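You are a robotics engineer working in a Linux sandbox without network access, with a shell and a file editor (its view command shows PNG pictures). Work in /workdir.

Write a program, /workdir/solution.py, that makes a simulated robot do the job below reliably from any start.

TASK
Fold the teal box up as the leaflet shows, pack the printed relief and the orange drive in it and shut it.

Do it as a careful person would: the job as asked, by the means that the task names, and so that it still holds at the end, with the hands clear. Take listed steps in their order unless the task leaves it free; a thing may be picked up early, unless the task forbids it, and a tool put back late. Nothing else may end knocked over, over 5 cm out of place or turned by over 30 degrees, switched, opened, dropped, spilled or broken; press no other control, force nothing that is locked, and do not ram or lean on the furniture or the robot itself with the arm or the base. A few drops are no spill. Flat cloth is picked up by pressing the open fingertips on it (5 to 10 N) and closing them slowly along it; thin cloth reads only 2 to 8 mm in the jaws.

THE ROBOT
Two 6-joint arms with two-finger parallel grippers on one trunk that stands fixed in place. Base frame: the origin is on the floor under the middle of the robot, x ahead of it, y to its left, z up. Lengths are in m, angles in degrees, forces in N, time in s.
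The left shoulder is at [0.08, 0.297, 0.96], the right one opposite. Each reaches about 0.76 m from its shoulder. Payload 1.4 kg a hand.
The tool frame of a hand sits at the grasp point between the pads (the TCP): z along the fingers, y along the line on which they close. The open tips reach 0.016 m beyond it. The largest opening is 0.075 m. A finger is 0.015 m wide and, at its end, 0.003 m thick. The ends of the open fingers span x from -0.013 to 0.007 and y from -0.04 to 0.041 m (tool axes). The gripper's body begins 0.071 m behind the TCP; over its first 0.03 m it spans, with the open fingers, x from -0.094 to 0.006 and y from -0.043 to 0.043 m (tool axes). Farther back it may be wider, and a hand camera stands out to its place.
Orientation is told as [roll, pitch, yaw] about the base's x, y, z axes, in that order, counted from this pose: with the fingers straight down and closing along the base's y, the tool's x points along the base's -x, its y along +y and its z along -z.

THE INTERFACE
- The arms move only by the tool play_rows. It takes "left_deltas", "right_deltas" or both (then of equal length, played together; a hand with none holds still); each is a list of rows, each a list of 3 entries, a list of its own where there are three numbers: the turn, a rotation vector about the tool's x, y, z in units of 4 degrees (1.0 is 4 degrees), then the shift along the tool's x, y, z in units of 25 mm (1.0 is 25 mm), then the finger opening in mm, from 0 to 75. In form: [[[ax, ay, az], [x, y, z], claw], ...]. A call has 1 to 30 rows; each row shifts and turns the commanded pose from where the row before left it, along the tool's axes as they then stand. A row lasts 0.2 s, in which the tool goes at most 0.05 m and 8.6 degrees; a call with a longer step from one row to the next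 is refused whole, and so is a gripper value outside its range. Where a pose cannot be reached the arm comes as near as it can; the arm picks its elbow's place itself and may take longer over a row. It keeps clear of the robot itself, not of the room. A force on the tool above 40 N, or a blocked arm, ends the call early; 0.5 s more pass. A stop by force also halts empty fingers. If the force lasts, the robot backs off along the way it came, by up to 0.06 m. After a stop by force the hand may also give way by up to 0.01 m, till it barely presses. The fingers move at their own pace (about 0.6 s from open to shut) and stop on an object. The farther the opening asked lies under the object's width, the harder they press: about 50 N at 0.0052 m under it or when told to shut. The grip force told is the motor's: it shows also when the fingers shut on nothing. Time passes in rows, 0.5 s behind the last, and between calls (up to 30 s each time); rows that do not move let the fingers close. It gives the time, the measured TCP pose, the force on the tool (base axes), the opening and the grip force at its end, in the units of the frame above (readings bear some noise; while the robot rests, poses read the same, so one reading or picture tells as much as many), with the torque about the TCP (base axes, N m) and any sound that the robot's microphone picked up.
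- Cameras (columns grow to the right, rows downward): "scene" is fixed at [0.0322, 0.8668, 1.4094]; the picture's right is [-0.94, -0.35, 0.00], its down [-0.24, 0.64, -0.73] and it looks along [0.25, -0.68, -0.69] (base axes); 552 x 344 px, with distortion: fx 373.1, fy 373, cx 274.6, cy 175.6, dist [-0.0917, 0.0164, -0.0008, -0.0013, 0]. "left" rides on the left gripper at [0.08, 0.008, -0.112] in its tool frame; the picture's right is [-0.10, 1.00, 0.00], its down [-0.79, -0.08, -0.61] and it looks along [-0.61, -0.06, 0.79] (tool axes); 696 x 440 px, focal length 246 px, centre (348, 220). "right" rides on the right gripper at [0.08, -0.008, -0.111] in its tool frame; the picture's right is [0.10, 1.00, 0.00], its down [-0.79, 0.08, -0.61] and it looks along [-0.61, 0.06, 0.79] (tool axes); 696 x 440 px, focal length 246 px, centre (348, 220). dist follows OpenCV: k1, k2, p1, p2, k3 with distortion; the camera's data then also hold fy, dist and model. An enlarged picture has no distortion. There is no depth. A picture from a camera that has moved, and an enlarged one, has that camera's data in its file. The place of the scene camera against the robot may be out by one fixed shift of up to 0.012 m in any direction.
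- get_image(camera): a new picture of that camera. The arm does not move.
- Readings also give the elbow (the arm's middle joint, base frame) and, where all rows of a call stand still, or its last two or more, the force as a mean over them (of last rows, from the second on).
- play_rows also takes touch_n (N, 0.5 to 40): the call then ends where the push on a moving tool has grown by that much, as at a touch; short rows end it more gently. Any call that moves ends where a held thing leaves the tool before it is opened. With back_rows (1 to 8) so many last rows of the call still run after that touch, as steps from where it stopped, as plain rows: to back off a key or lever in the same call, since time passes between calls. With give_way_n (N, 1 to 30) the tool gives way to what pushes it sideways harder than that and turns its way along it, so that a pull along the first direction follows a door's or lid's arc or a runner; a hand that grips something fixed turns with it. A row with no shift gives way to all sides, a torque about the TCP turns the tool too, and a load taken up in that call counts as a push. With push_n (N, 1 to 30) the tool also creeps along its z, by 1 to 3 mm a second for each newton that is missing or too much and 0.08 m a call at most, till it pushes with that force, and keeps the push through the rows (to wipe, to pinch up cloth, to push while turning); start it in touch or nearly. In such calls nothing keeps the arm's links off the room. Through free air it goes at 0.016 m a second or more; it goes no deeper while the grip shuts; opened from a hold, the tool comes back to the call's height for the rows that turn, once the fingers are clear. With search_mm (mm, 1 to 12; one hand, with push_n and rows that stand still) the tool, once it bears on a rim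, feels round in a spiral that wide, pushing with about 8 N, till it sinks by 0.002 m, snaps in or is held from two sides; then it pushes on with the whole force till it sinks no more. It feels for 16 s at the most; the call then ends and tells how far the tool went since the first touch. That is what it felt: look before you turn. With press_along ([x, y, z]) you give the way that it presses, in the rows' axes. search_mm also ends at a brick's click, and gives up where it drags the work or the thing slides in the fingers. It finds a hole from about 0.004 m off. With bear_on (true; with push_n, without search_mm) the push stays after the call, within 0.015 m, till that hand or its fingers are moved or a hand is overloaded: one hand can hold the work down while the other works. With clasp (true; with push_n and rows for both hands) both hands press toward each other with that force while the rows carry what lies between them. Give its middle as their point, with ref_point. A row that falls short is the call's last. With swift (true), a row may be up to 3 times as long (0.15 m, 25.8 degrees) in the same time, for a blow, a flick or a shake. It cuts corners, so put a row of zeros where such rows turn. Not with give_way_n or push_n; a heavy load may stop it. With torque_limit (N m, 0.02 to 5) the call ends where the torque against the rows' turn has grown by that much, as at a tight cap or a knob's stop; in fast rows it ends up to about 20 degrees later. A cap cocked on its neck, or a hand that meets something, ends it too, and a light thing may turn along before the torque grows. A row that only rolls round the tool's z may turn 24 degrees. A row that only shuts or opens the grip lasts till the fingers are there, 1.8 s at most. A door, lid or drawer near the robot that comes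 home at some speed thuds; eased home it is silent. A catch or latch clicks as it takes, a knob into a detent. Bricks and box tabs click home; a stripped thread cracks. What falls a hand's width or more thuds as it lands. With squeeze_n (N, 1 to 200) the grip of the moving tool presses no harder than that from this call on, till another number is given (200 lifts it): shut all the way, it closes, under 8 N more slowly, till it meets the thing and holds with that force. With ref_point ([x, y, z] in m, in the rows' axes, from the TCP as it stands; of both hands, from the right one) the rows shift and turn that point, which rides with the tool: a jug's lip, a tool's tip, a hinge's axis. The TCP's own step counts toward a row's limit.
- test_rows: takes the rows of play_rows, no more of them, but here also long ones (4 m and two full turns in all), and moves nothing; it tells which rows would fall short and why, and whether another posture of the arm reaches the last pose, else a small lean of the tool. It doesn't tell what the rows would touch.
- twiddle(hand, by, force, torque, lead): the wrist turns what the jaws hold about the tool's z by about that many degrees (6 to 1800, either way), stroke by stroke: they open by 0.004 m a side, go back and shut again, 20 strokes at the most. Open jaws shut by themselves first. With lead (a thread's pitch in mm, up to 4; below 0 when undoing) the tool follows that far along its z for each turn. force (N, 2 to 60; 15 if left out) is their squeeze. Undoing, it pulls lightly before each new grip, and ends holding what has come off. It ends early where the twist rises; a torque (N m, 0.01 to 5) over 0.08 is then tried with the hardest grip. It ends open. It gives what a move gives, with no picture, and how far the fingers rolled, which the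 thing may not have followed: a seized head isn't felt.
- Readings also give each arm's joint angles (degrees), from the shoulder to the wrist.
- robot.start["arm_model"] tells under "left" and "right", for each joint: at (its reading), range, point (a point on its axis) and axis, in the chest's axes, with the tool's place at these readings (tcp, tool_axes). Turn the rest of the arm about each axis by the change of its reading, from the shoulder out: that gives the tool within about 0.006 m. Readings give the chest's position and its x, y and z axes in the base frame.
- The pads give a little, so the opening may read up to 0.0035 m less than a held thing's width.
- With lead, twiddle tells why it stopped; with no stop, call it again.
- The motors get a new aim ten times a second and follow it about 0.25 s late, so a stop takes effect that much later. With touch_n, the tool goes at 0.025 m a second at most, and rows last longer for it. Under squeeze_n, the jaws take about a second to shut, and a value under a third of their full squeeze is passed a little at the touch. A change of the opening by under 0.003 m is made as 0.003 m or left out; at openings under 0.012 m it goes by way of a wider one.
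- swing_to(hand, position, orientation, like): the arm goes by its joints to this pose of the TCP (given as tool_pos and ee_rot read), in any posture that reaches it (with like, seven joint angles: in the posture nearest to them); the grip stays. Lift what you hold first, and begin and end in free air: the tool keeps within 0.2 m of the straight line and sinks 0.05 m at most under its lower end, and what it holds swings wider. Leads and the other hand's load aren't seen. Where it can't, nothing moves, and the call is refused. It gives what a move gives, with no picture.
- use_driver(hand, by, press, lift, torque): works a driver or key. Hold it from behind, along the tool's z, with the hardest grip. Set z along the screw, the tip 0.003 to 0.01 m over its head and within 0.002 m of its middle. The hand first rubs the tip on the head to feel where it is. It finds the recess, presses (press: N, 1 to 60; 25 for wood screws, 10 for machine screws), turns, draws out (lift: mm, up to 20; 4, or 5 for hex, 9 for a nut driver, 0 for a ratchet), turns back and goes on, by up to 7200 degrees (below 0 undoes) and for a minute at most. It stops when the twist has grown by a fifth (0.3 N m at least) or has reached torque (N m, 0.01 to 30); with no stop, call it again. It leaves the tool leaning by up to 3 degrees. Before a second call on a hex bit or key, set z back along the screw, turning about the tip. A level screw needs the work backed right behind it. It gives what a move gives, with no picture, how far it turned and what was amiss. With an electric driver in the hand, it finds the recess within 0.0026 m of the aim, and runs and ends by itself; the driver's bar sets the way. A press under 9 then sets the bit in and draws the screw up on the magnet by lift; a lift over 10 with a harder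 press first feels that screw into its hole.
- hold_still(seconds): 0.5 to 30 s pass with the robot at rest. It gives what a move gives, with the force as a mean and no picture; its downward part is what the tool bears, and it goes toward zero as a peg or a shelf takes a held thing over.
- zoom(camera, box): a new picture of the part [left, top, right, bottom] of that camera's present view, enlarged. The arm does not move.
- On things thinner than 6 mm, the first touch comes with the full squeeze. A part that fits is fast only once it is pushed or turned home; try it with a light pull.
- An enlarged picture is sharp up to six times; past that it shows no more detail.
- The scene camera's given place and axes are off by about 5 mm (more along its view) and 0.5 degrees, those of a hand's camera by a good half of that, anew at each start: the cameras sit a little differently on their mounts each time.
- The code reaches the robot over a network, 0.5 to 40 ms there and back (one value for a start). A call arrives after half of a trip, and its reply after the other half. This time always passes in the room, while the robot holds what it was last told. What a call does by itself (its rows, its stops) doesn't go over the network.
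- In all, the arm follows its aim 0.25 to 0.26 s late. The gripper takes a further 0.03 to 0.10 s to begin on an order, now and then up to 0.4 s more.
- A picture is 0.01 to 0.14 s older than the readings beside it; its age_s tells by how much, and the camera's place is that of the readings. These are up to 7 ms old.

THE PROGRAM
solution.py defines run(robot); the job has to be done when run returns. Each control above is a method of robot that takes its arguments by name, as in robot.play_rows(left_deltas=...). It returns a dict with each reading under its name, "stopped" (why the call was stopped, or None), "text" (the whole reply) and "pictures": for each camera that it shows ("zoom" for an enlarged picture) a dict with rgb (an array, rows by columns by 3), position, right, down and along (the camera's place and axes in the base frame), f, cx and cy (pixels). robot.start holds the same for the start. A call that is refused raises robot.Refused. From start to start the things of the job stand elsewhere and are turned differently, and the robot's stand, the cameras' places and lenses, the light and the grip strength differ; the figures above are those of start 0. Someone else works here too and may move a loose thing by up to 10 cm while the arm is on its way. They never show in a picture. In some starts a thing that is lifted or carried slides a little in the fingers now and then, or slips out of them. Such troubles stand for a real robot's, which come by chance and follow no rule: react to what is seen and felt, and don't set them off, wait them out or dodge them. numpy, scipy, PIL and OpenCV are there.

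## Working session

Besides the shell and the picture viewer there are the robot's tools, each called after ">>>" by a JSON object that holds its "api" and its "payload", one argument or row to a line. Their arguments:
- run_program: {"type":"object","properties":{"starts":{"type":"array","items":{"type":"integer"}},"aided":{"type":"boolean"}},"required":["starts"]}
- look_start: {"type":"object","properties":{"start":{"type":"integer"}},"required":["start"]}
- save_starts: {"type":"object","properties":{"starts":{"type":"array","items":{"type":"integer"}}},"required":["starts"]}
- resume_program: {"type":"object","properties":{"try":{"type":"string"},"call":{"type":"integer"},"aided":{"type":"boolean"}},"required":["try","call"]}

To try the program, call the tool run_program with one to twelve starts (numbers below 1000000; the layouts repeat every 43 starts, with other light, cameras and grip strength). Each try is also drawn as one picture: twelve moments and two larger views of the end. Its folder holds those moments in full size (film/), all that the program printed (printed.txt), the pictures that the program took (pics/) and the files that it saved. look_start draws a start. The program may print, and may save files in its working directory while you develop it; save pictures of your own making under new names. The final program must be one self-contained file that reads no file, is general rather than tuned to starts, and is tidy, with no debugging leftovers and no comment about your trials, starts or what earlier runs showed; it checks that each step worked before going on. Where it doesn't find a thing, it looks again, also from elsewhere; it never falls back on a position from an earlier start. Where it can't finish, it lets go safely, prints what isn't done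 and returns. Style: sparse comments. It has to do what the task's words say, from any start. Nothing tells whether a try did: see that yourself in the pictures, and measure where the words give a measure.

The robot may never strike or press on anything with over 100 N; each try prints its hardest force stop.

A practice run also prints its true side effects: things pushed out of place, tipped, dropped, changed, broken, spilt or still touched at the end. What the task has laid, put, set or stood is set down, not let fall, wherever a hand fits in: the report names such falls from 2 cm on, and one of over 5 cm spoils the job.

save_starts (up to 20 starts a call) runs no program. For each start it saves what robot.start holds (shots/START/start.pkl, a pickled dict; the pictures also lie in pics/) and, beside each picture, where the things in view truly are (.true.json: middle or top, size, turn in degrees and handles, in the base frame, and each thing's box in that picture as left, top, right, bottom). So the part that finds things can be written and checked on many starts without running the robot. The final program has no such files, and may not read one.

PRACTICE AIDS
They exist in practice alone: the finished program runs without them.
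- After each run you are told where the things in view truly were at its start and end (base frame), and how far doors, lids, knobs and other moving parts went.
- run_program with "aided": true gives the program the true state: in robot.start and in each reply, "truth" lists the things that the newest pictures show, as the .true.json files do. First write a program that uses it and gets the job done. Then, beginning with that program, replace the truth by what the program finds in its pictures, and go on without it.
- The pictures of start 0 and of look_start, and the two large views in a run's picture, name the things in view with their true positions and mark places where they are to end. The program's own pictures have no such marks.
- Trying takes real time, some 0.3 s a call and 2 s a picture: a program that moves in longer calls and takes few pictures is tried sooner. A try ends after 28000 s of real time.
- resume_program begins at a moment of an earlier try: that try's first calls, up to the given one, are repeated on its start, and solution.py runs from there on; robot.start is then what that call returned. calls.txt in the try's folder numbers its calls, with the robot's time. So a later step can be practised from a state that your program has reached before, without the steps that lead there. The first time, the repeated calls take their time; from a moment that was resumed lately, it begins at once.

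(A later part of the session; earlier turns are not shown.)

```bash
cd /workdir && ls && cat solution.py
```

```text
__pycache__
cal1.pkl
cal1.py
cal2.py
cal3.py
chk.sh
core.py
dev0.py
flatfit.py
geo0.py
hist.py
kin.py
maps.py
maps2.py
mock.py
mont.py
pics
prim.py
rect0.py
runs
shots
solution.py
st
start0
tab.py
v
import sys; sys.path.insert(0,'/workdir')
from prim import *
def stroke(s,th,Ss,N=24,top=28):
    b,a,P,L=s.b,s.a,s.P,s.L;h=L*np.sin(np.radians(th));d=min(70-L*np.cos(np.radians(th)),44)
    s.sync();o=s.o.copy()
    b.go(a,P(-d,h+12,-1,75));b.settle(a);b.go(a,P(-d,7,-1,75),v=.008)
    g=s.reach(d,h,0)[0];t,p=np.radians([140,top]);last=(d*np.sin(t)+1.5)/np.sin(t-p)-2
    b.go(a,P(-d,3,-1,75),P(-d,3,-1,75,f=5),P(-d,3,-1,75,f=N),*[P(-d,3,-1,g,g-12,f=N)]*3,v=.002,squeeze_n=6)
    s.anchor(d);s.st('sq')
    for S,part in zip(Ss,([2,4,6,8,10],[12,14,16,18,19],[20,21,22,23,24],[25,26,27,28,28])):
        way=[]
        for ph in part:
            g,t=s.reach(d,h,max(ph,0))
            if t-ph>65: g=max(g-8,d*np.cos(np.radians(ph))+2)
            way.append(P(-d,3,ph,g,last,f=N))
        b.go(a,*way,squeeze_n=S);s.st('roll %.0f %.0f'%(g,t))
    g=a.opening*1000
    b.go(a,P(-d,3,top,min(g+10,75),min(g+20,75),f=12),P(-d,3,top,min(g+20,75),min(g+35,75),f=10),P(-d,3,top-4,65,70,f=8),P(-d,3,top/2,75,f=6),P(-d,4,7,75,f=2),P(-d,12,0,75))
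    s.st('rest');s.o=o;print(b.angles().split('|')[1])
def run(robot):
    b=back(robot,40,48);a=b.L
    c=Crease(b,a,[81.5,50],[1,0],41.8,sx=1)
    for Ss in ((4,3,2,1),(4,3,3,3),(3,2,2,2)): stroke(c,b.truth['right side']['now'],Ss)
```

```bash
cd /workdir && cat core.py
```

```text
import numpy as np, cv2, pickle
from scipy.spatial.transform import Rotation as Rot
from scipy.optimize import least_squares
from kin import *
import flatfit as ff
from flatfit import camT, proj, dT
np.set_printoptions(linewidth=200,suppress=True,precision=1)
inv=np.linalg.inv
SAG=np.radians([0,.065,.08,.28,.35,0]); PLAY=np.radians([.14,.02,.02,.04,.07,.08]); LAG=np.radians([.13,.35,.3,.22,.2,.22])
KP=np.array([80,80,80,10,10,10.])
TIP=pose([0,0,.016],np.eye(3))
def rv(R): return Rot.from_matrix(R).as_rotvec()
def lg(T): return np.r_[T[:3,3],rv(T[:3,:3])]
def mix(A,B,t): return pose(A[:3,3]+t*(B[:3,3]-A[:3,3]),A[:3,:3]@Rot.from_rotvec(t*rv(A[:3,:3].T@B[:3,:3])).as_matrix())
def press(T,F,y=0): F=np.array(F,float);return np.r_[F,np.cross(T[:3,1]*y/1000,F)]
def unit(v): v=np.array(v,float); return v/np.linalg.norm(v)
def frame(z,x=None,y=None):
    z=unit(z)
    if x is not None: y=unit(np.cross(z,x)); x=np.cross(y,z)
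    else: x=unit(np.cross(y,z)); y=np.cross(z,x)
    return np.c_[x,y,z]
class Arm:
    def __init__(s,start,h):
        s.h=h;s.K=Kin(start,h);s.x=np.zeros(12);s.dir=np.zeros(6);s.q=s.K.at.copy()
        s.read(start);s.cmd=s.meas.copy();s.gap=min(75.,1000*start[h+'_finger_gap'])
        s.mount=inv(s.meas)@camT(start['pictures'][h]);s.goal=s.tip();s.qg=s.q.copy()
    def read(s,r):
        s.meas=pose(r[s.h+'_tool_pos'],rpy(*r[s.h+'_ee_rot']))
        q=s.K.ik(s.meas,np.radians(r[s.h+'_joint angles'])[J])[0]
        s.dir=np.clip(s.dir+(q-s.q)/np.radians(.2),-1,1);s.q=q
        s.force=np.array(r[s.h+'_wrist_force']);s.opening=r[s.h+'_finger_gap'];s.grip=r[s.h+'_grip_force']
    def grav(s,q):
        T,P,A=s.K.fk(q,True)
        c=np.vstack([(P[1:5]+P[2:6])/2,P[5]+T[:3,2]*0.04]);m=np.array([1.3,.9,.45,.35,.7])
        mc=np.cumsum((c*m[:,None])[::-1],0)[::-1];mm=np.cumsum(m[::-1])[::-1]
        arm=mc-mm[:,None]*P[1:]
        return np.r_[0,(np.cross(arm,[0,0,-9.81])*A[1:]).sum(1)]
    def flex(s):
        d=getattr(s,'qc',s.q)-s.q;tau=KP*np.sign(d)*np.maximum(np.abs(d)-LAG,0)
        return s.q+SAG*(s.grav(s.q)-tau)-PLAY*s.dir
    def tip(s): return s.K.fk(s.flex()+s.x[:6])@TIP
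    def cam(s,q=None,x=None):
        x=s.x if x is None else x
        return s.K.fk((s.flex() if q is None else q)+x[:6])@s.mount@dT(x[6:])
    def joints(s,T,q0=None):
        q,e=s.K.ik(T@inv(TIP),(s.qg if q0 is None else q0))
        q=q-s.x[:6]-SAG*s.grav(q)
        return q,e,np.degrees(np.minimum(q-s.K.rng[:,0],s.K.rng[:,1]-q).min())
    def solve(s,T):
        d=T[:3,3]-s.K.pt[0];az=np.arctan2(d[1],d[0]);x=-T[:3,0]
        best=None
        for j7 in (0,-1.5,1.5):
            r=s.joints(T,np.array([az,1.,1.4,.6,np.pi/2,j7]))
            if best is None or r[1]<best[1]: best=r
            if r[1]<1e-4: break
        return best
    def row(s,q,gap):
        s.qc=np.clip(q,s.K.rng[:,0],s.K.rng[:,1]);T=s.K.fk(s.qc);d=inv(s.cmd)@T;s.cmd=T
        return [(np.degrees(rv(d[:3,:3]))/4).tolist(),(d[:3,3]/.025).tolist(),float(np.clip(gap,0,75))]
class Bot:
    def __init__(s,robot):
        s.r=robot;s.L=Arm(robot.start,'left');s.R=Arm(robot.start,'right');s.arms=[s.L,s.R];s.truth={};s.obs=[];s.note(robot.start);s.n=0
    def note(s,r):
        if 'left_tool_pos' in r:
            for a in s.arms: a.read(r)
            s.clock=r['clock']
        for t in r.get('truth',[]): s.truth[t['name'].replace('teal box ','')]=t
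        s.fresh=[t['name'].replace('teal box ','') for t in r.get('truth',[])]
        if r.get('stopped'):
            print('STOP',r['stopped'][:130])
            for a in getattr(s,'moving',[]): a.cmd=a.meas.copy();a.qc=a.q.copy();a.goal=a.tip();a.qg=a.q.copy();a.W=np.zeros(6)
        for k in r:
            if 'sound' in k or 'heard' in k: print('SOUND',k,r[k])
        s.n=getattr(s,'n',0)+1
        if type(s.r).__name__!='Mock':
            d={k:v for k,v in s.__dict__.items() if k not in('r','last')}
            if d.get('scene'): d['scene']=dict(d['scene'],rgb=None)
            pickle.dump(d,open('state%d.pkl'%s.n,'wb'))
        return r
    def steps(s,a,way,v,w):
        out=[];T0,g0,W0=a.goal,a.gap,getattr(a,'W',np.zeros(6))
        for T in way:
            g,W=g0,np.zeros(6)
            if isinstance(T,tuple):
                if len(T)>2: W=T[2]
                g=g0 if T[1] is None else T[1];T=T[0]
            n=max(1,int(np.ceil(max(np.linalg.norm(T[:3,3]-T0[:3,3])/v,np.degrees(np.linalg.norm(rv(T0[:3,:3].T@T[:3,:3])))/w,np.linalg.norm(W[:3]-W0[:3])/5)-1e-6)))
            out+=[(mix(T0,T,(i+1)/n),g0+(g-g0)*(i+1)/n,W0+(W-W0)*(i+1)/n) for i in range(n)];T0,g0,W0=T,g,W
        return out
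    def play(s,ways,v=.03,w=7,lead=1.,**k):
        st={a:s.steps(a,way,v,w) for a,way in ways.items()};n=max(map(len,st.values()))
        rows={}
        for a,S in st.items():
            S=S+[S[-1]]*(n-len(S));rows[a]=[]
            for T,g,W in S:
                q,e,m=a.joints(T)
                if e>.002 or m<0: print('REACH',a.h,T[:3,3]*1000,'%.4f %.1f'%(e,m),np.degrees(q))
                if np.abs(q-a.qg).max()>1e-5: a.trim=lead*(LAG+PLAY)*np.tanh((q-a.qg)/np.radians(.15))
                a.qg=q;a.goal=T;a.gap=g;a.W=W
                F,P,A=a.K.fk(q+a.x[:6],True);Jv=np.cross(A,T[:3,3]-P);a.bias=(Jv@W[:3]+A@W[3:])*(1/KP+np.r_[0,SAG[1:]])
                a.bias*=min(1,.103/(np.linalg.norm(a.bias@Jv)+1e-9))
                rows[a].append(a.row(q+getattr(a,'trim',0)+a.bias,g))
        s.moving=list(rows)
        for i in range(0,n,30):
            r=s.note(s.r.play_rows(**{a.h+'_deltas':R[i:i+30] for a,R in rows.items()},**k))
            if r.get('stopped'): break
        return r
    def travel(s,a,T,gap=None):
        if isinstance(T,tuple): T,gap=T[:2]
        q=a.solve(T)[0];n=int(np.abs(q-a.qg).max()/.05)+1;q0=a.qg
        way=[(a.K.fk(k+a.x[:6]+SAG*a.grav(k))@TIP,gap) for k in q0+np.linspace(0,1,n+1)[1:,None]*(q-q0)]
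        out=[];last=a.goal
        for i,(P,g) in enumerate(way):
            nxt=way[min(i+1,n-1)][0];d=lg(inv(last)@nxt)
            if i==n-1 or np.linalg.norm(d[:3])>.04 or np.linalg.norm(d[3:])>.122: out.append((P,g));last=P
        return s.play({a:out},v=.04)
    def go(s,a,*way,**k): return s.play({a:way},**k)
    def err(s,a): return (a.tip()[:3,3]-a.goal[:3,3])*1000
    def resync(s,a):
        q=a.q+LAG*a.dir
        if np.abs(q-a.qc).max()>np.radians(1.3):
            print('resync',np.degrees(q-a.qc));a.qc=q;a.cmd=a.K.fk(q);a.qg=a.q.copy();g=a.goal;a.goal=a.tip();s.go(a,g)
    def settle(s,a,tol=2,n=2):
        s.resync(a)
        for i in range(n):
            if np.linalg.norm(s.err(a))<tol: break
            F,P,A=a.K.fk(a.q,True);Jm=np.cross(A,a.goal[:3,3]-P).T
            d=a.qg-(a.q-PLAY*a.dir)
            a.trim=np.clip(a.trim+d,-.02,.02)
            s.note(s.r.play_rows(**{a.h+'_deltas':[a.row(a.qg+a.trim,a.gap)]}))
    def pic(s,c): return s.note(s.r.get_image(camera=c))['pictures'][c]
    def angles(s): return ' '.join('%s=%.0f'%(''.join(w[0] for w in k.split()) if k!='lid' else k,t['now']) for k,t in s.truth.items() if 'now' in t and abs(t['now'])>.5 and k in s.fresh)+' | box %s %s tilt %s'%(s.truth['teal box']['centre'],s.truth['teal box']['yaw'],s.truth['teal box']['tilt'])
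    def trueB(s):
        t=s.truth['teal box'];return pose([*t['centre'][:2],.74],rot([0,0,1],np.radians(t['yaw'])))
    def see(s,a):
        p=s.pic(a.h);f=ff.fit(p,inv(s.B)@a.cam())
        if f: s.obs.append((a,a.flex(),f));s.solve()
        return p,f
    def solve(s):
        def res(x):
            B=s.B@dT(np.r_[x[24:27],0,0,x[27]]);R=[]
            for a,q,f in s.obs:
                i=12*s.arms.index(a)
                R.append(np.linalg.cholesky(f['H']).T@lg(inv(f['T'])@inv(B)@a.cam(q,x[i:i+12]))/np.sqrt(f['n'])/.25)
            sd=np.r_[np.radians([1,1,1,2.5,2.5,2.5]),.002,.002,.003,[.004]*3]
            return np.r_[np.ravel(R),x[:12]/sd,x[12:24]/sd,(B[2,3]-.74)/.002]
        o=least_squares(res,np.r_[s.L.x,s.R.x,0,0,0,0],method='lm' if len(s.obs)>0 else 'trf');x=o.x
        s.L.x,s.R.x=x[:12],x[12:24];s.B=s.B@dT(np.r_[x[24:27],0,0,x[27]]);s.rms=np.sqrt((o.fun[:-25]**2).sum()/len(s.obs))*.25
        for a in s.arms: a.goal=a.K.fk(a.qg+a.x[:6]+SAG*a.grav(a.qg))@TIP
    def at(s,p,R): return s.B@pose(np.array(p)/1000,R)
    def loc(s,a): return (inv(s.B)@a.tip())[:3,3]*1000
    def calibrate(s,a):
        c=s.B[:3,3];sg=1 if a is s.L else -1
        for dp,(r,p,y) in (([-.12,0,.16],(0,0,-60)),([-.08,0,.10],(-25,-15,-20)),([-.05,0,.15],(0,0,0)),([-.08,0,.10],(25,-15,20)),([-.12,0,.12],(0,-10,60))):
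            P=c+dp+[0,sg*.02,0];az=np.degrees(np.arctan2(P[1]-sg*.3,P[0]-.06))
            R=rot([0,0,1],np.radians(az))@rpy(r,p,y)
            for i in range(30):
                q,e,m=a.joints(pose(P,R),a.K.at)
                if e<1e-3 and m>8 and q[2]>.5: break
                P=P-.01*np.array([np.cos(np.radians(az)),np.sin(np.radians(az)),0])
            s.go(a,pose(P,R),v=.04,w=7);p,f=s.see(a)
        print(a.h,'rms %.2f'%s.rms,np.degrees(a.x[:6]),a.x[6:9]*1000,'B',lg(inv(s.trueB())@s.B)[[0,1,2,5]]*[1000,1000,1000,57.3])
    def park(s,a): s.go(a,pose([.27,.42 if a is s.L else -.36,.93],rpy(0,0,0)),v=.04,w=7)
    def shot(s,p,w=46):
        c=s.r.start['pictures']['scene'] if not hasattr(s,'scene') else s.scene;s.scene=c
        x,y=proj(c,camT(c),np.array([p]))[0]
        x=np.clip(x,w,552-w);y=np.clip(y,w*.62,344-w*.62)
        return s.note(s.r.zoom(camera='scene',box=[int(x-w),int(y-w*.62),int(x+w),int(y+w*.62)]))
    def dump(s,name):
        r=s.r;s.scene=getattr(s,'scene',None) or r.start['pictures']['scene'];s.r=None;pickle.dump(s,open('/workdir/st/'+name+'.pkl','wb'));s.r=r;print('dump',name,'after call',s.n)
def load(robot,name,fresh=0):
    s=pickle.load(open('/workdir/st/'+name+'.pkl','rb'));s.r=robot
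    if fresh and 'left_tool_pos' in robot.start and type(robot).__name__!='Mock':
        for a in s.arms:
            a.read(robot.start);a.cmd=a.meas.copy();a.qc=a.q.copy();a.qg=a.q.copy();a.goal=a.tip();a.W=np.zeros(6);a.gap=min(75,a.opening*1000)
    return s
def tipzoom(b,a,w=110,cx=348,cy=185):
    return b.note(b.r.zoom(camera=a.h,box=[cx-w,int(cy-w*.632),cx+w,int(cy+w*.632)]))

def back(robot,run,n):
    import glob
    s=Bot.__new__(Bot);s.__dict__=pickle.load(open(glob.glob('/workdir/runs/%03d_*/state%d.pkl'%(run,n))[0],'rb'));s.r=robot
    if type(robot).__name__=='Mock': robot.sync(s)
    return s
```

```bash
cd /workdir && cat prim.py kin.py hist.py mock.py chk.sh
```

```text
from core import *
class Crease:
    def __init__(s,b,a,o,n,L,sx=1,lean=0):
        s.b,s.a,s.o,s.n,s.L,s.sx,s.lean=b,a,np.r_[o,0.],np.r_[n,0.],L,sx,lean
        s.t=np.cross([0,0,1],s.n);s.o0=s.o.copy()
    def P(s,u,z,phi,gap,cmd=None,f=0,both=0):
        t=np.radians(phi);c=s.n*np.cos(t)+[0,0,np.sin(t)]
        Rf=frame(s.n*np.sin(t)-[0,0,np.cos(t)],x=s.sx*s.t)@rot([0,1,0],-np.radians(s.lean))
        T=s.b.at(s.o+s.n*u+[0,0,z]+c*gap/2,Rf)
        return T,(gap if cmd is None else cmd),press(T,[0,0,-f],(both-1)*np.sign(Rf[:,1]@c)*gap/2)
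    def st(s,tag=''):
        a=s.a;T=inv(s.b.trueB())@a.tip();y=T[:3,1]*np.sign(T[:3,1]@s.n);g=a.opening*1000;p=T[:3,3]*1000-s.o0
        f=lambda q:np.array([q@s.n,q[2]])
        print(tag,'in %s out %s roll %.0f F %s gap %.1f %.0f '%(f(p-y*g/2),f(p+y*g/2),np.degrees(np.arcsin(y[2])),a.force,g,a.grip)+s.b.angles().split('|')[0])
    def sync(s): s.b.B=s.b.trueB()
    def groove(s,roll,first):
        b,a,P,L=s.b,s.a,s.P,s.L;g=L+18
        if first: b.go(a,P(-10,60,-3,g))
        s.sync();b.go(a,P(-10,10,-3,g));b.settle(a)
        b.go(a,P(-10,3,-3,g,f=6,both=1),v=.004)
        b.go(a,P(-6,3,-3,g-8,f=6,both=1),P(-3,3,-3,g-14,f=6,both=1))
        a.gap=0;b.go(a,*[P(-1,3,-2,L-1,0,f=8,both=not first)]*5,squeeze_n=16);s.st('shut')
        g=a.opening*1000
        b.go(a,*[P(-1,3,0,g,0,f=14)]*2,squeeze_n=20)
        b.go(a,P(-1.5,3,roll,g,0,f=13),w=5);s.st('roll')
        a.gap=L+18;b.go(a,*[P(-2,3,roll,g,L+18,f=2)]*3,P(-10,12,roll/2,L+18),P(-12,12,0,L+18));s.st('rest')
    def sweep(s,end=140,hold=0):
        b,a,P,L=s.b,s.a,s.P,s.L;D=min(L+3,40);r=D*.5
        s.sync();b.go(a,P(-D,10,0,75));b.settle(a);b.go(a,P(-D,3,0,75,f=18),v=.004)
        b.go(a,*[P(-D,3,0,g,f=18) for g in np.arange(71,D+2,-4)],squeeze_n=30);s.st('up')
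        way=[P(-D,3,ph,D*np.cos(np.radians(ph))+2,f=18) for ph in (7,14,21,28)]
        for th in range(125,end+1,7):
            t=np.radians(th);x,z=D+r*np.cos(t)+1.5*np.sin(t),r*np.sin(t)-1.5-1.5*np.cos(t)
            way.append(P(-D,3,np.degrees(np.arctan2(z,x)),np.hypot(x,z),f=20))
        b.go(a,*way);s.st('over')
        for i in range(hold): b.note(b.r.hold_still(seconds=30))
        b.go(a,P(-D,3,28,D,f=10),P(-D,3,14,D+10,f=8),P(-D,8,5,70));s.st('rest')
    def over(s,th0,end,phmax=28,S=16,N=20):
        b,a,P,L=s.b,s.a,s.P,s.L;t=np.radians(th0);d=min(68-L*np.cos(t),42);h=L*np.sin(t)-3;s.d=d
        b.travel(a,P(-d,70,0,75));b.resync(a);s.sync();b.go(a,P(-d,h+12,0,75));b.settle(a);b.go(a,P(-d,8,0,75),v=.008)
        b.go(a,P(-d,3,0,75),P(-d,3,0,75,f=6),v=.002,squeeze_n=S)
        way=[P(-d,3,0,70,70,f=N)];ph=0;last=70
        for th in np.arange(th0,end+1,5.):
            t=np.radians(th);E=np.array([d+L*np.cos(t),L*np.sin(t)-3]);n=np.linalg.norm(E)
            ph=np.clip(np.degrees(np.arctan2(E[1],E[0])-np.arcsin(min(1,h/n)))+2,ph,min(phmax,ph+4));p=np.radians(ph)
            g=E@[np.cos(p),np.sin(p)]+1.5 if th<90+ph else (d*np.sin(t)+1.5)/np.sin(t-p)
            way.append(P(-d,3,ph,g,max(g-4,0),f=N))
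            if th%30<5 or th>end-5: b.go(a,*way);way=[];s.st(th)
        s.ph,s.g=ph,g
    def off(s):
        b,a,P,d=s.b,s.a,s.P,s.d
        b.go(a,P(-d,3,s.ph,d+3,f=10),P(-d,3,14,d+15,f=8),P(-d,8,5,70),P(-d,8,5,70));s.st('rest')
    def reach(s,d,h,ph):
        p=np.radians(ph);k=d*np.sin(p)+h+1.5*np.cos(p)
        return d*np.cos(p)+np.sqrt(max(s.L**2-k*k,16)),ph+np.degrees(np.arcsin(min(1,k/s.L)))
    def land(s,d,h,ph=0):
        b,a,P=s.b,s.a,s.P
        b.travel(a,P(-d,70,ph,75));b.resync(a);s.sync();b.go(a,P(-d,h+12,ph,75));b.settle(a);b.go(a,P(-d,7,ph,75),v=.008)
        b.go(a,P(-d,3,ph,75),P(-d,3,ph,75,f=5),v=.002)
    def roll(s):
        y=(inv(s.b.B)@s.a.tip())[:3,1];return np.degrees(np.arcsin(y[2]*np.sign(y@s.n)))
    def tips(s):
        T=inv(s.b.B)@s.a.tip();y=T[2,1]*np.sign(T[:3,1]@s.n)*s.a.opening*500
        return T[2,3]*1000-y,T[2,3]*1000+y
    def anchor(s,d):
        T=inv(s.b.B)@s.a.tip();y=T[:3,1]*np.sign(T[:3,1]@s.n)
        p=T[:3,3]*1000-y*s.a.opening*500;s.o=p+s.n*d-[0,0,3]
    def stroke(s,th,end=140,N=22,top=28,hold=0,S=6):
        b,a,P,L=s.b,s.a,s.P,s.L;h=L*np.sin(np.radians(th));d=min(70-L*np.cos(np.radians(th)),44);low=th<2.5
        p0=-3.2 if th<7 else -1;s.sync();o=s.o.copy()
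        b.go(a,P(-d,h+12,p0,75));b.settle(a);b.go(a,P(-d,7,p0,75),v=.008)
        g=s.reach(d,h,0)[0];t,p=np.radians([end,top]);last=(d*np.sin(t)+1.5)/np.sin(t-p)-2
        b.go(a,P(-d,3,p0,75),P(-d,3,p0,75,f=5),P(-d,3,p0,75,f=N),*[P(-d,3,p0,g,g-12,f=N)]*3,v=.002,squeeze_n=14 if th<7 else S)
        s.anchor(d);s.st('sq')
        for part in ([[-2.8,-2.4,-2,-1.6,-1.2,-.6,0,2,7,14,21,top]] if low else ([[-2.5,-1.8,-1,0,2,6,10]] if th<7 else [[2,6,10]])+[[13,16,19],[22,25,top,top]]):
            way=[]
            for ph in part:
                g,t=s.reach(d,h,max(ph,0))
                if t-ph>65: g=max(g-8,d*np.cos(np.radians(ph))+2)
                g=min(g,a.opening*1000)
                way.append(P(-d,3,ph,g,g-12 if th<20 else last,f=N))
            b.go(a,*way,squeeze_n=14 if low else 10 if part[0]<0 else S);s.anchor(d);s.st('roll %.0f %.0f'%(g,t))
        g=a.opening*1000
        if th>=20 and g<d*np.cos(p)+8:
            b.go(a,*[P(-d,3,top,x,last,f=N) for x in np.linspace(g,last+2,5)],squeeze_n=14);s.st('over');g=a.opening*1000
            for i in range(hold): b.note(b.r.hold_still(seconds=30))
        b.go(a,P(-d,3,top,min(g+10,75),min(g+20,75),f=12),P(-d,3,top,min(g+20,75),min(g+35,75),f=10),P(-d,3,top-4,65,70,f=8),P(-d,3,top/2,75,f=6),P(-d,4,7,75,f=2),P(-d,12,0,75))
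        s.st('rest');s.o=o;print(b.angles().split('|')[1])
    def lift(s,name,end=140,hold=0):
        b,a=s.b,s.a;b.travel(a,s.P(-30,70,0,75));b.resync(a)
        for i in range(8):
            b.pic(a.h);th=b.truth.get(name,{}).get('now',0)
            if th>(65 if end<150 else 85): break
            s.stroke(th,end,hold=hold)
        b.go(a,a.goal@pose([0,0,-.06],np.eye(3)))
import numpy as np
from scipy.spatial.transform import Rotation as Rot
R0=np.diag([-1.,1,-1])
def rpy(r,p,y): return Rot.from_euler('xyz',[r,p,y],degrees=True).as_matrix()@R0
def pose(p,R):
    T=np.eye(4);T[:3,:3]=R;T[:3,3]=p;return T
def rot(axis,a):
    x,y,z=axis;K=np.array([[0,-z,y],[z,0,-x],[-y,x,0]])
    return np.eye(3)+np.sin(a)*K+(1-np.cos(a))*K@K
J=[0,1,3,4,5,6]
class Kin:
    def __init__(s,start,h):
        m=start['arm_model'][h];C=np.array(start['chest axes']).T;c=np.array(start['chest position'])
        s.at=np.radians(m['at'])[J];s.rng=np.radians(m['range'])[J]
        s.pt=np.array(m['point'])[J]@C.T+c
        a=np.array(m['axis'])[J]@C.T;s.ax=a/np.linalg.norm(a,axis=1)[:,None]
        s.T=pose(C@m['tcp']+c,Rot.from_matrix(C@np.array(m['tool_axes']).T).as_matrix())
    def fk(s,q,full=False):
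        R=np.eye(3);t=np.zeros(3);P=[];A=[]
        for i in range(6):
            P.append(R@s.pt[i]+t);A.append(R@s.ax[i])
            Ri=rot(s.ax[i],q[i]-s.at[i]);t=t+R@(s.pt[i]-Ri@s.pt[i]);R=R@Ri
        T=pose(t,R)@s.T
        return (T,np.array(P),np.array(A)) if full else T
    def ik(s,T,q):
        q=q.copy()
        for it in range(60):
            F,P,A=s.fk(q,True)
            e=np.r_[T[:3,3]-F[:3,3],0.2*Rot.from_matrix(T[:3,:3]@F[:3,:3].T).as_rotvec()]
            if np.linalg.norm(e)<1e-5: break
            Jm=np.vstack([np.cross(A,F[:3,3]-P).T,0.2*A.T])
            d=np.linalg.solve(Jm.T@Jm+1e-5*np.eye(6),Jm.T@e)
            q=np.clip(q+d*min(1,0.4/np.abs(d).max()),s.rng[:,0],s.rng[:,1])
        return q,np.linalg.norm(e)
import sys,glob
from prim import *
class Mock:
    def sync(s,b): pass
run,i0,i1=map(int,sys.argv[1:4]);h=sys.argv[4] if len(sys.argv)>4 else 'L'
for n in range(i0,i1+1):
    try: b=back(Mock(),run,n)
    except IndexError: continue
    for k in h:
        a=getattr(b,k);T=inv(b.trueB())@a.tip();G=inv(b.trueB())@a.goal;g=a.opening*1000
        print(n,k,(T[:3,3]*1000-T[:3,1]*g/2),(T[:3,3]*1000+T[:3,1]*g/2),'err',(T[:3,3]-G[:3,3])*1000,'F',a.force,'%.1f %.0f'%(g,a.grip),b.angles() if k==h[-1] else '')
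import pickle,json,sys,numpy as np
from kin import *
class Mock:
    class Refused(Exception): pass
    def __init__(s,st):
        s.start=pickle.load(open(f'/workdir/shots/{st}/start.pkl','rb'));T={}
        for c in ('scene','left','right'):
            for t in json.load(open(f'/workdir/shots/{st}/pics/000_{c}.true.json'))['things']: T[t['name']]=t
        s.start['truth']=list(T.values());s.K={h:Kin(s.start,h) for h in('left','right')};s.q={h:s.K[h].at for h in s.K}
        s.T={h:pose(s.start[h+'_tool_pos'],rpy(*s.start[h+'_ee_rot'])) for h in s.K};s.g={h:75 for h in s.K};s.t=0;s.hist=[]
    def sync(s,b):
        for a in b.arms: s.T[a.h]=a.cmd.copy();s.q[a.h]=a.q.copy();s.g[a.h]=a.gap
    def reply(s):
        r=dict(stopped=None,text='',clock=s.t,truth=s.start['truth'],pictures={})
        for h in s.K:
            T=s.K[h].fk(s.q[h]);q=np.insert(np.degrees(s.q[h]),2,0)
            r.update({h+'_tool_pos':T[:3,3],h+'_ee_rot':Rot.from_matrix(T[:3,:3]@R0).as_euler('xyz',degrees=True),h+'_joint angles':q,h+'_wrist_force':[0,0,0],h+'_torque':[0,0,0],h+'_finger_gap':s.g[h]/1000,h+'_grip_force':0})
        return r
    def play_rows(s,**k):
        for h in s.K:
            for a,d,g in k.get(h+'_deltas',[]):
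                if np.linalg.norm(a)*4>8.6 or np.linalg.norm(d)>2: raise s.Refused('step')
                s.T[h]=s.T[h]@pose(np.array(d)*.025,Rot.from_rotvec(np.array(a)*4,degrees=True).as_matrix());s.g[h]=g
                s.q[h]=s.K[h].ik(s.T[h],s.q[h])[0];s.t+=.2
        s.t+=.5;return s.reply()
    def hold_still(s,seconds): return s.reply()
    def get_image(s,camera): return dict(pictures={camera:dict(s.start['pictures'][camera],rgb=s.start['pictures'][camera]['rgb']*0)},truth=s.start['truth'])
    def zoom(s,camera,box): return dict(pictures={'zoom':s.start['pictures'][camera]},truth=s.start['truth'])
if __name__=='__main__':
    import core,runpy
    TB=core.Bot.trueB;m=Mock(int(sys.argv[1]));core.Bot.dump=lambda s,n:None;core.Bot.rms=0
    core.Bot.trueB=lambda s:s.B if hasattr(s,"B") else TB(s)
    ld=core.load
    def load(r,n,f=0):
        b=ld(r,n);r.sync(b);return b
    core.load=load
    runpy.run_path('solution.py')['run'](m);print('time',m.t)
python3 mock.py ${1:-13} 2>&1| grep -E "REACH|Error|Refused|^time" | awk 'NR<4||/^time|Error|Refused/'
```

>>> {"api": "resume_program", "payload": {
  "try": "runs/040_start13",
  "call": 48,
  "aided": true
}}

```text
start 13: the program ran to its end; ended at 108 s after 28 calls; force stops 0; side effects: none; picture: runs/042_start13/film.png
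truly, at the start (base frame, m): teal box middle [0.419, 0.055, 0.741], turned -10.0 degrees; printed relief middle [0.403, -0.168, 0.752], turned 171.0 degrees; teal box inside top [0.419, 0.056, 0.743], turned -10.0 degrees; orange drive middle [0.538, -0.239, 0.749], turned 114.0 degrees; teal box left side middle [0.317, 0.073, 0.741], turned to 0.0 degrees (shut 90.0, open 0.0); teal box left back ear middle [0.337, 0.179, 0.741], turned to 0.0 degrees (shut 90.0, open 0.0); teal box left front ear middle [0.298, -0.035, 0.741], turned to -0.0 degrees (shut 90.0, open 0.0); teal box back wall middle [0.438, 0.161, 0.741], turned to -0.0 degrees (shut 90.0, open 0.0); teal box front wall middle [0.399, -0.052, 0.741], turned to -0.0 degrees (shut 90.0, open 0.0); teal box wall top middle [0.395, -0.076, 0.741], turned to 0.0 degrees (shut 90.0, open 0.0); teal box inner wall middle [0.39, -0.1, 0.741], turned to 0.0 degrees (shut 90.0, open 0.0); teal box right side middle [0.52, 0.036, 0.741], turned to 0.0 degrees (shut 90.0, open 0.0); teal box left lid wing middle [0.365, 0.282, 0.741], turned to 0.0 degrees (shut 90.0, open 0.0); teal box right back ear middle [0.539, 0.142, 0.741], turned to 0.0 degrees (shut 90.0, open 0.0); teal box lid middle [0.457, 0.262, 0.741], turned to 0.0 degrees (shut 90.0, open 0.0); teal box right front ear middle [0.5, -0.072, 0.741], turned to -0.0 degrees (shut 90.0, open 0.0)
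truly, at the end (base frame, m): teal box middle [0.333, 0.117, 0.741], turned -16.0 degrees; printed relief middle [0.403, -0.168, 0.752], turned 171.0 degrees; teal box inside top [0.333, 0.119, 0.743], turned -16.0 degrees; orange drive middle [0.538, -0.239, 0.749], turned 114.0 degrees; teal box right back ear middle [0.458, 0.193, 0.753], turned to 0.3 degrees (shut 90.0, open 0.0); teal box right side middle [0.429, 0.09, 0.753], turned to 31.0 degrees (shut 90.0, open 0.0); teal box back wall middle [0.362, 0.221, 0.742], turned to 0.0 degrees (shut 90.0, open 0.0); teal box right lid wing middle [0.481, 0.298, 0.742], turned to 0.0 degrees (shut 90.0, open 0.0); teal box right front ear middle [0.399, -0.016, 0.753], turned to -0.0 degrees (shut 90.0, open 0.0); teal box lid middle [0.39, 0.32, 0.742], turned to -0.0 degrees (shut 90.0, open 0.0); teal box front wall middle [0.303, 0.013, 0.742], turned to 0.5 degrees (shut 90.0, open 0.0); teal box left back ear middle [0.263, 0.249, 0.742], turned to 0.3 degrees (shut 90.0, open 0.0); teal box left side middle [0.233, 0.145, 0.742], turned to 0.3 degrees (shut 90.0, open 0.0); teal box wall top middle [0.296, -0.011, 0.742], turned to -0.0 degrees (shut 90.0, open 0.0); teal box inner wall middle [0.29, -0.035, 0.742], turned to 0.0 degrees (shut 90.0, open 0.0); teal box left lid wing middle [0.301, 0.349, 0.742], turned to 0.0 degrees (shut 90.0, open 0.0)
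truly, parts that move: teal box left side turns from 90 (shut) to 0 (open) degrees: 0 at the start, 0 to 0.3 on the way, 0.3 at the end; teal box left back ear turns from 90 (shut) to 0 (open) degrees: 0 at the start, 0 to 0.3 on the way, 0.3 at the end; teal box left front ear turns from 90 (shut) to 0 (open) degrees: -0 at the start, -0 to -0 on the way, 0 at the end; teal box back wall turns from 90 (shut) to 0 (open) degrees: -0 at the start, -0 to 0.4 on the way, 0 at the end; teal box front wall turns from 90 (shut) to 0 (open) degrees: -0 at the start, -0 to 0.6 on the way, 0.5 at the end; teal box wall top turns from 90 (shut) to 0 (open) degrees: 0 at the start, 0 to 0 on the way, -0 at the end; teal box inner wall turns from 90 (shut) to 0 (open) degrees: 0 at the start, 0 to 0 on the way, 0 at the end; teal box right side turns from 90 (shut) to 0 (open) degrees: 0 at the start, 0 to 61 on the way, 31 at the end
sq in [-25.2   4.4] out [42.1  4.4] roll 0 F [ 0.2 -0.9 21.6] gap 67.3 12 fw=1 rs=18 
roll 67 36 in [-22.4   3.3] out [38.3 13.7] roll 10 F [ 1.1 -0.4 23.8] gap 61.6 3 fw=1 rs=34 
roll 63 52 in [-16.5   4. ] out [35.2 22.3] roll 20 F [ 1.2 -1.2 16.4] gap 54.9 3 rs=45 
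roll 61 61 in [-2.9  4.2] out [37.7 22.5] roll 24 F [ 1.5 -1.3 16.8] gap 44.6 3 rs=37 
roll 58 68 in [-2.3  4.2] out [36.7 25.2] roll 28 F [ 3.5 -0.8 11.1] gap 44.3 3 rs=41 
rest in [-11.   15.7] out [63.9 15.7] roll 0 F [-2.1 -0.5  0.2] gap 74.9 0 rs=20 
 box [0.363, 0.11, 0.741] -15.0 tilt 0
sq in [-28.1   4.4] out [41.6  3.8] roll -0 F [ 0.6  0.  23.3] gap 69.7 5 rs=21 
roll 66 40 in [-22.9   3.8] out [37.8 15. ] roll 10 F [ 1.1  0.5 22.7] gap 61.7 2 rs=38 
roll 62 57 in [-15.6   3.6] out [33.7 20.7] roll 19 F [ 3.3 -0.4 16.8] gap 52.2 4 rs=44 
roll 59 66 in [-8.9  4.1] out [34.8 24.3] roll 25 F [ 3.3 -1.  12.2] gap 48.1 6 rs=48 
roll 56 74 in [-8.3  4.8] out [33.2 27.4] roll 29 F [ 4.2 -1.3 11. ] gap 47.3 3 rs=53 
rest in [-13.6  15.3] out [61.4 15.4] roll 0 F [-1.  -0.3  0.1] gap 75.0 0 rs=24 
 box [0.349, 0.114, 0.741] -15.0 tilt 0
sq in [-30.5   4.2] out [40.   4.1] roll -0 F [-0.1 -0.1 23.5] gap 70.5 8 rs=26 
roll 65 45 in [-25.3   3.9] out [33.6 15. ] roll 11 F [ 1.  -0.1 20.8] gap 60.0 10 rs=45 
roll 60 63 in [-13.9   4.3] out [33.  21.6] roll 20 F [ 2.2 -0.7 17.4] gap 50.0 4 rs=54 
roll 57 73 in [-12.3   3.2] out [29.5 22.9] roll 25 F [ 4.3 -0.3 13.7] gap 46.2 5 rs=60 
roll 53 81 in [-7.6  3.8] out [29.3 24.2] roll 29 F [ 4.1 -0.7  9.6] gap 42.2 4 rs=61 
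rest in [-13.9  15.4] out [61.1 15.7] roll 0 F [-1.8 -0.1  0.9] gap 75.0 0 rs=31 
 box [0.333, 0.117, 0.741] -16.0 tilt 0
```

```bash
cd /workdir && ls start0/pics pics | head -30; ls runs | tail -3
```

```text
pics:

start0/pics:
000_left.json
000_left.png
000_right.json
000_right.png
000_scene.json
000_scene.png
040_start13
041_start13
042_start13
```

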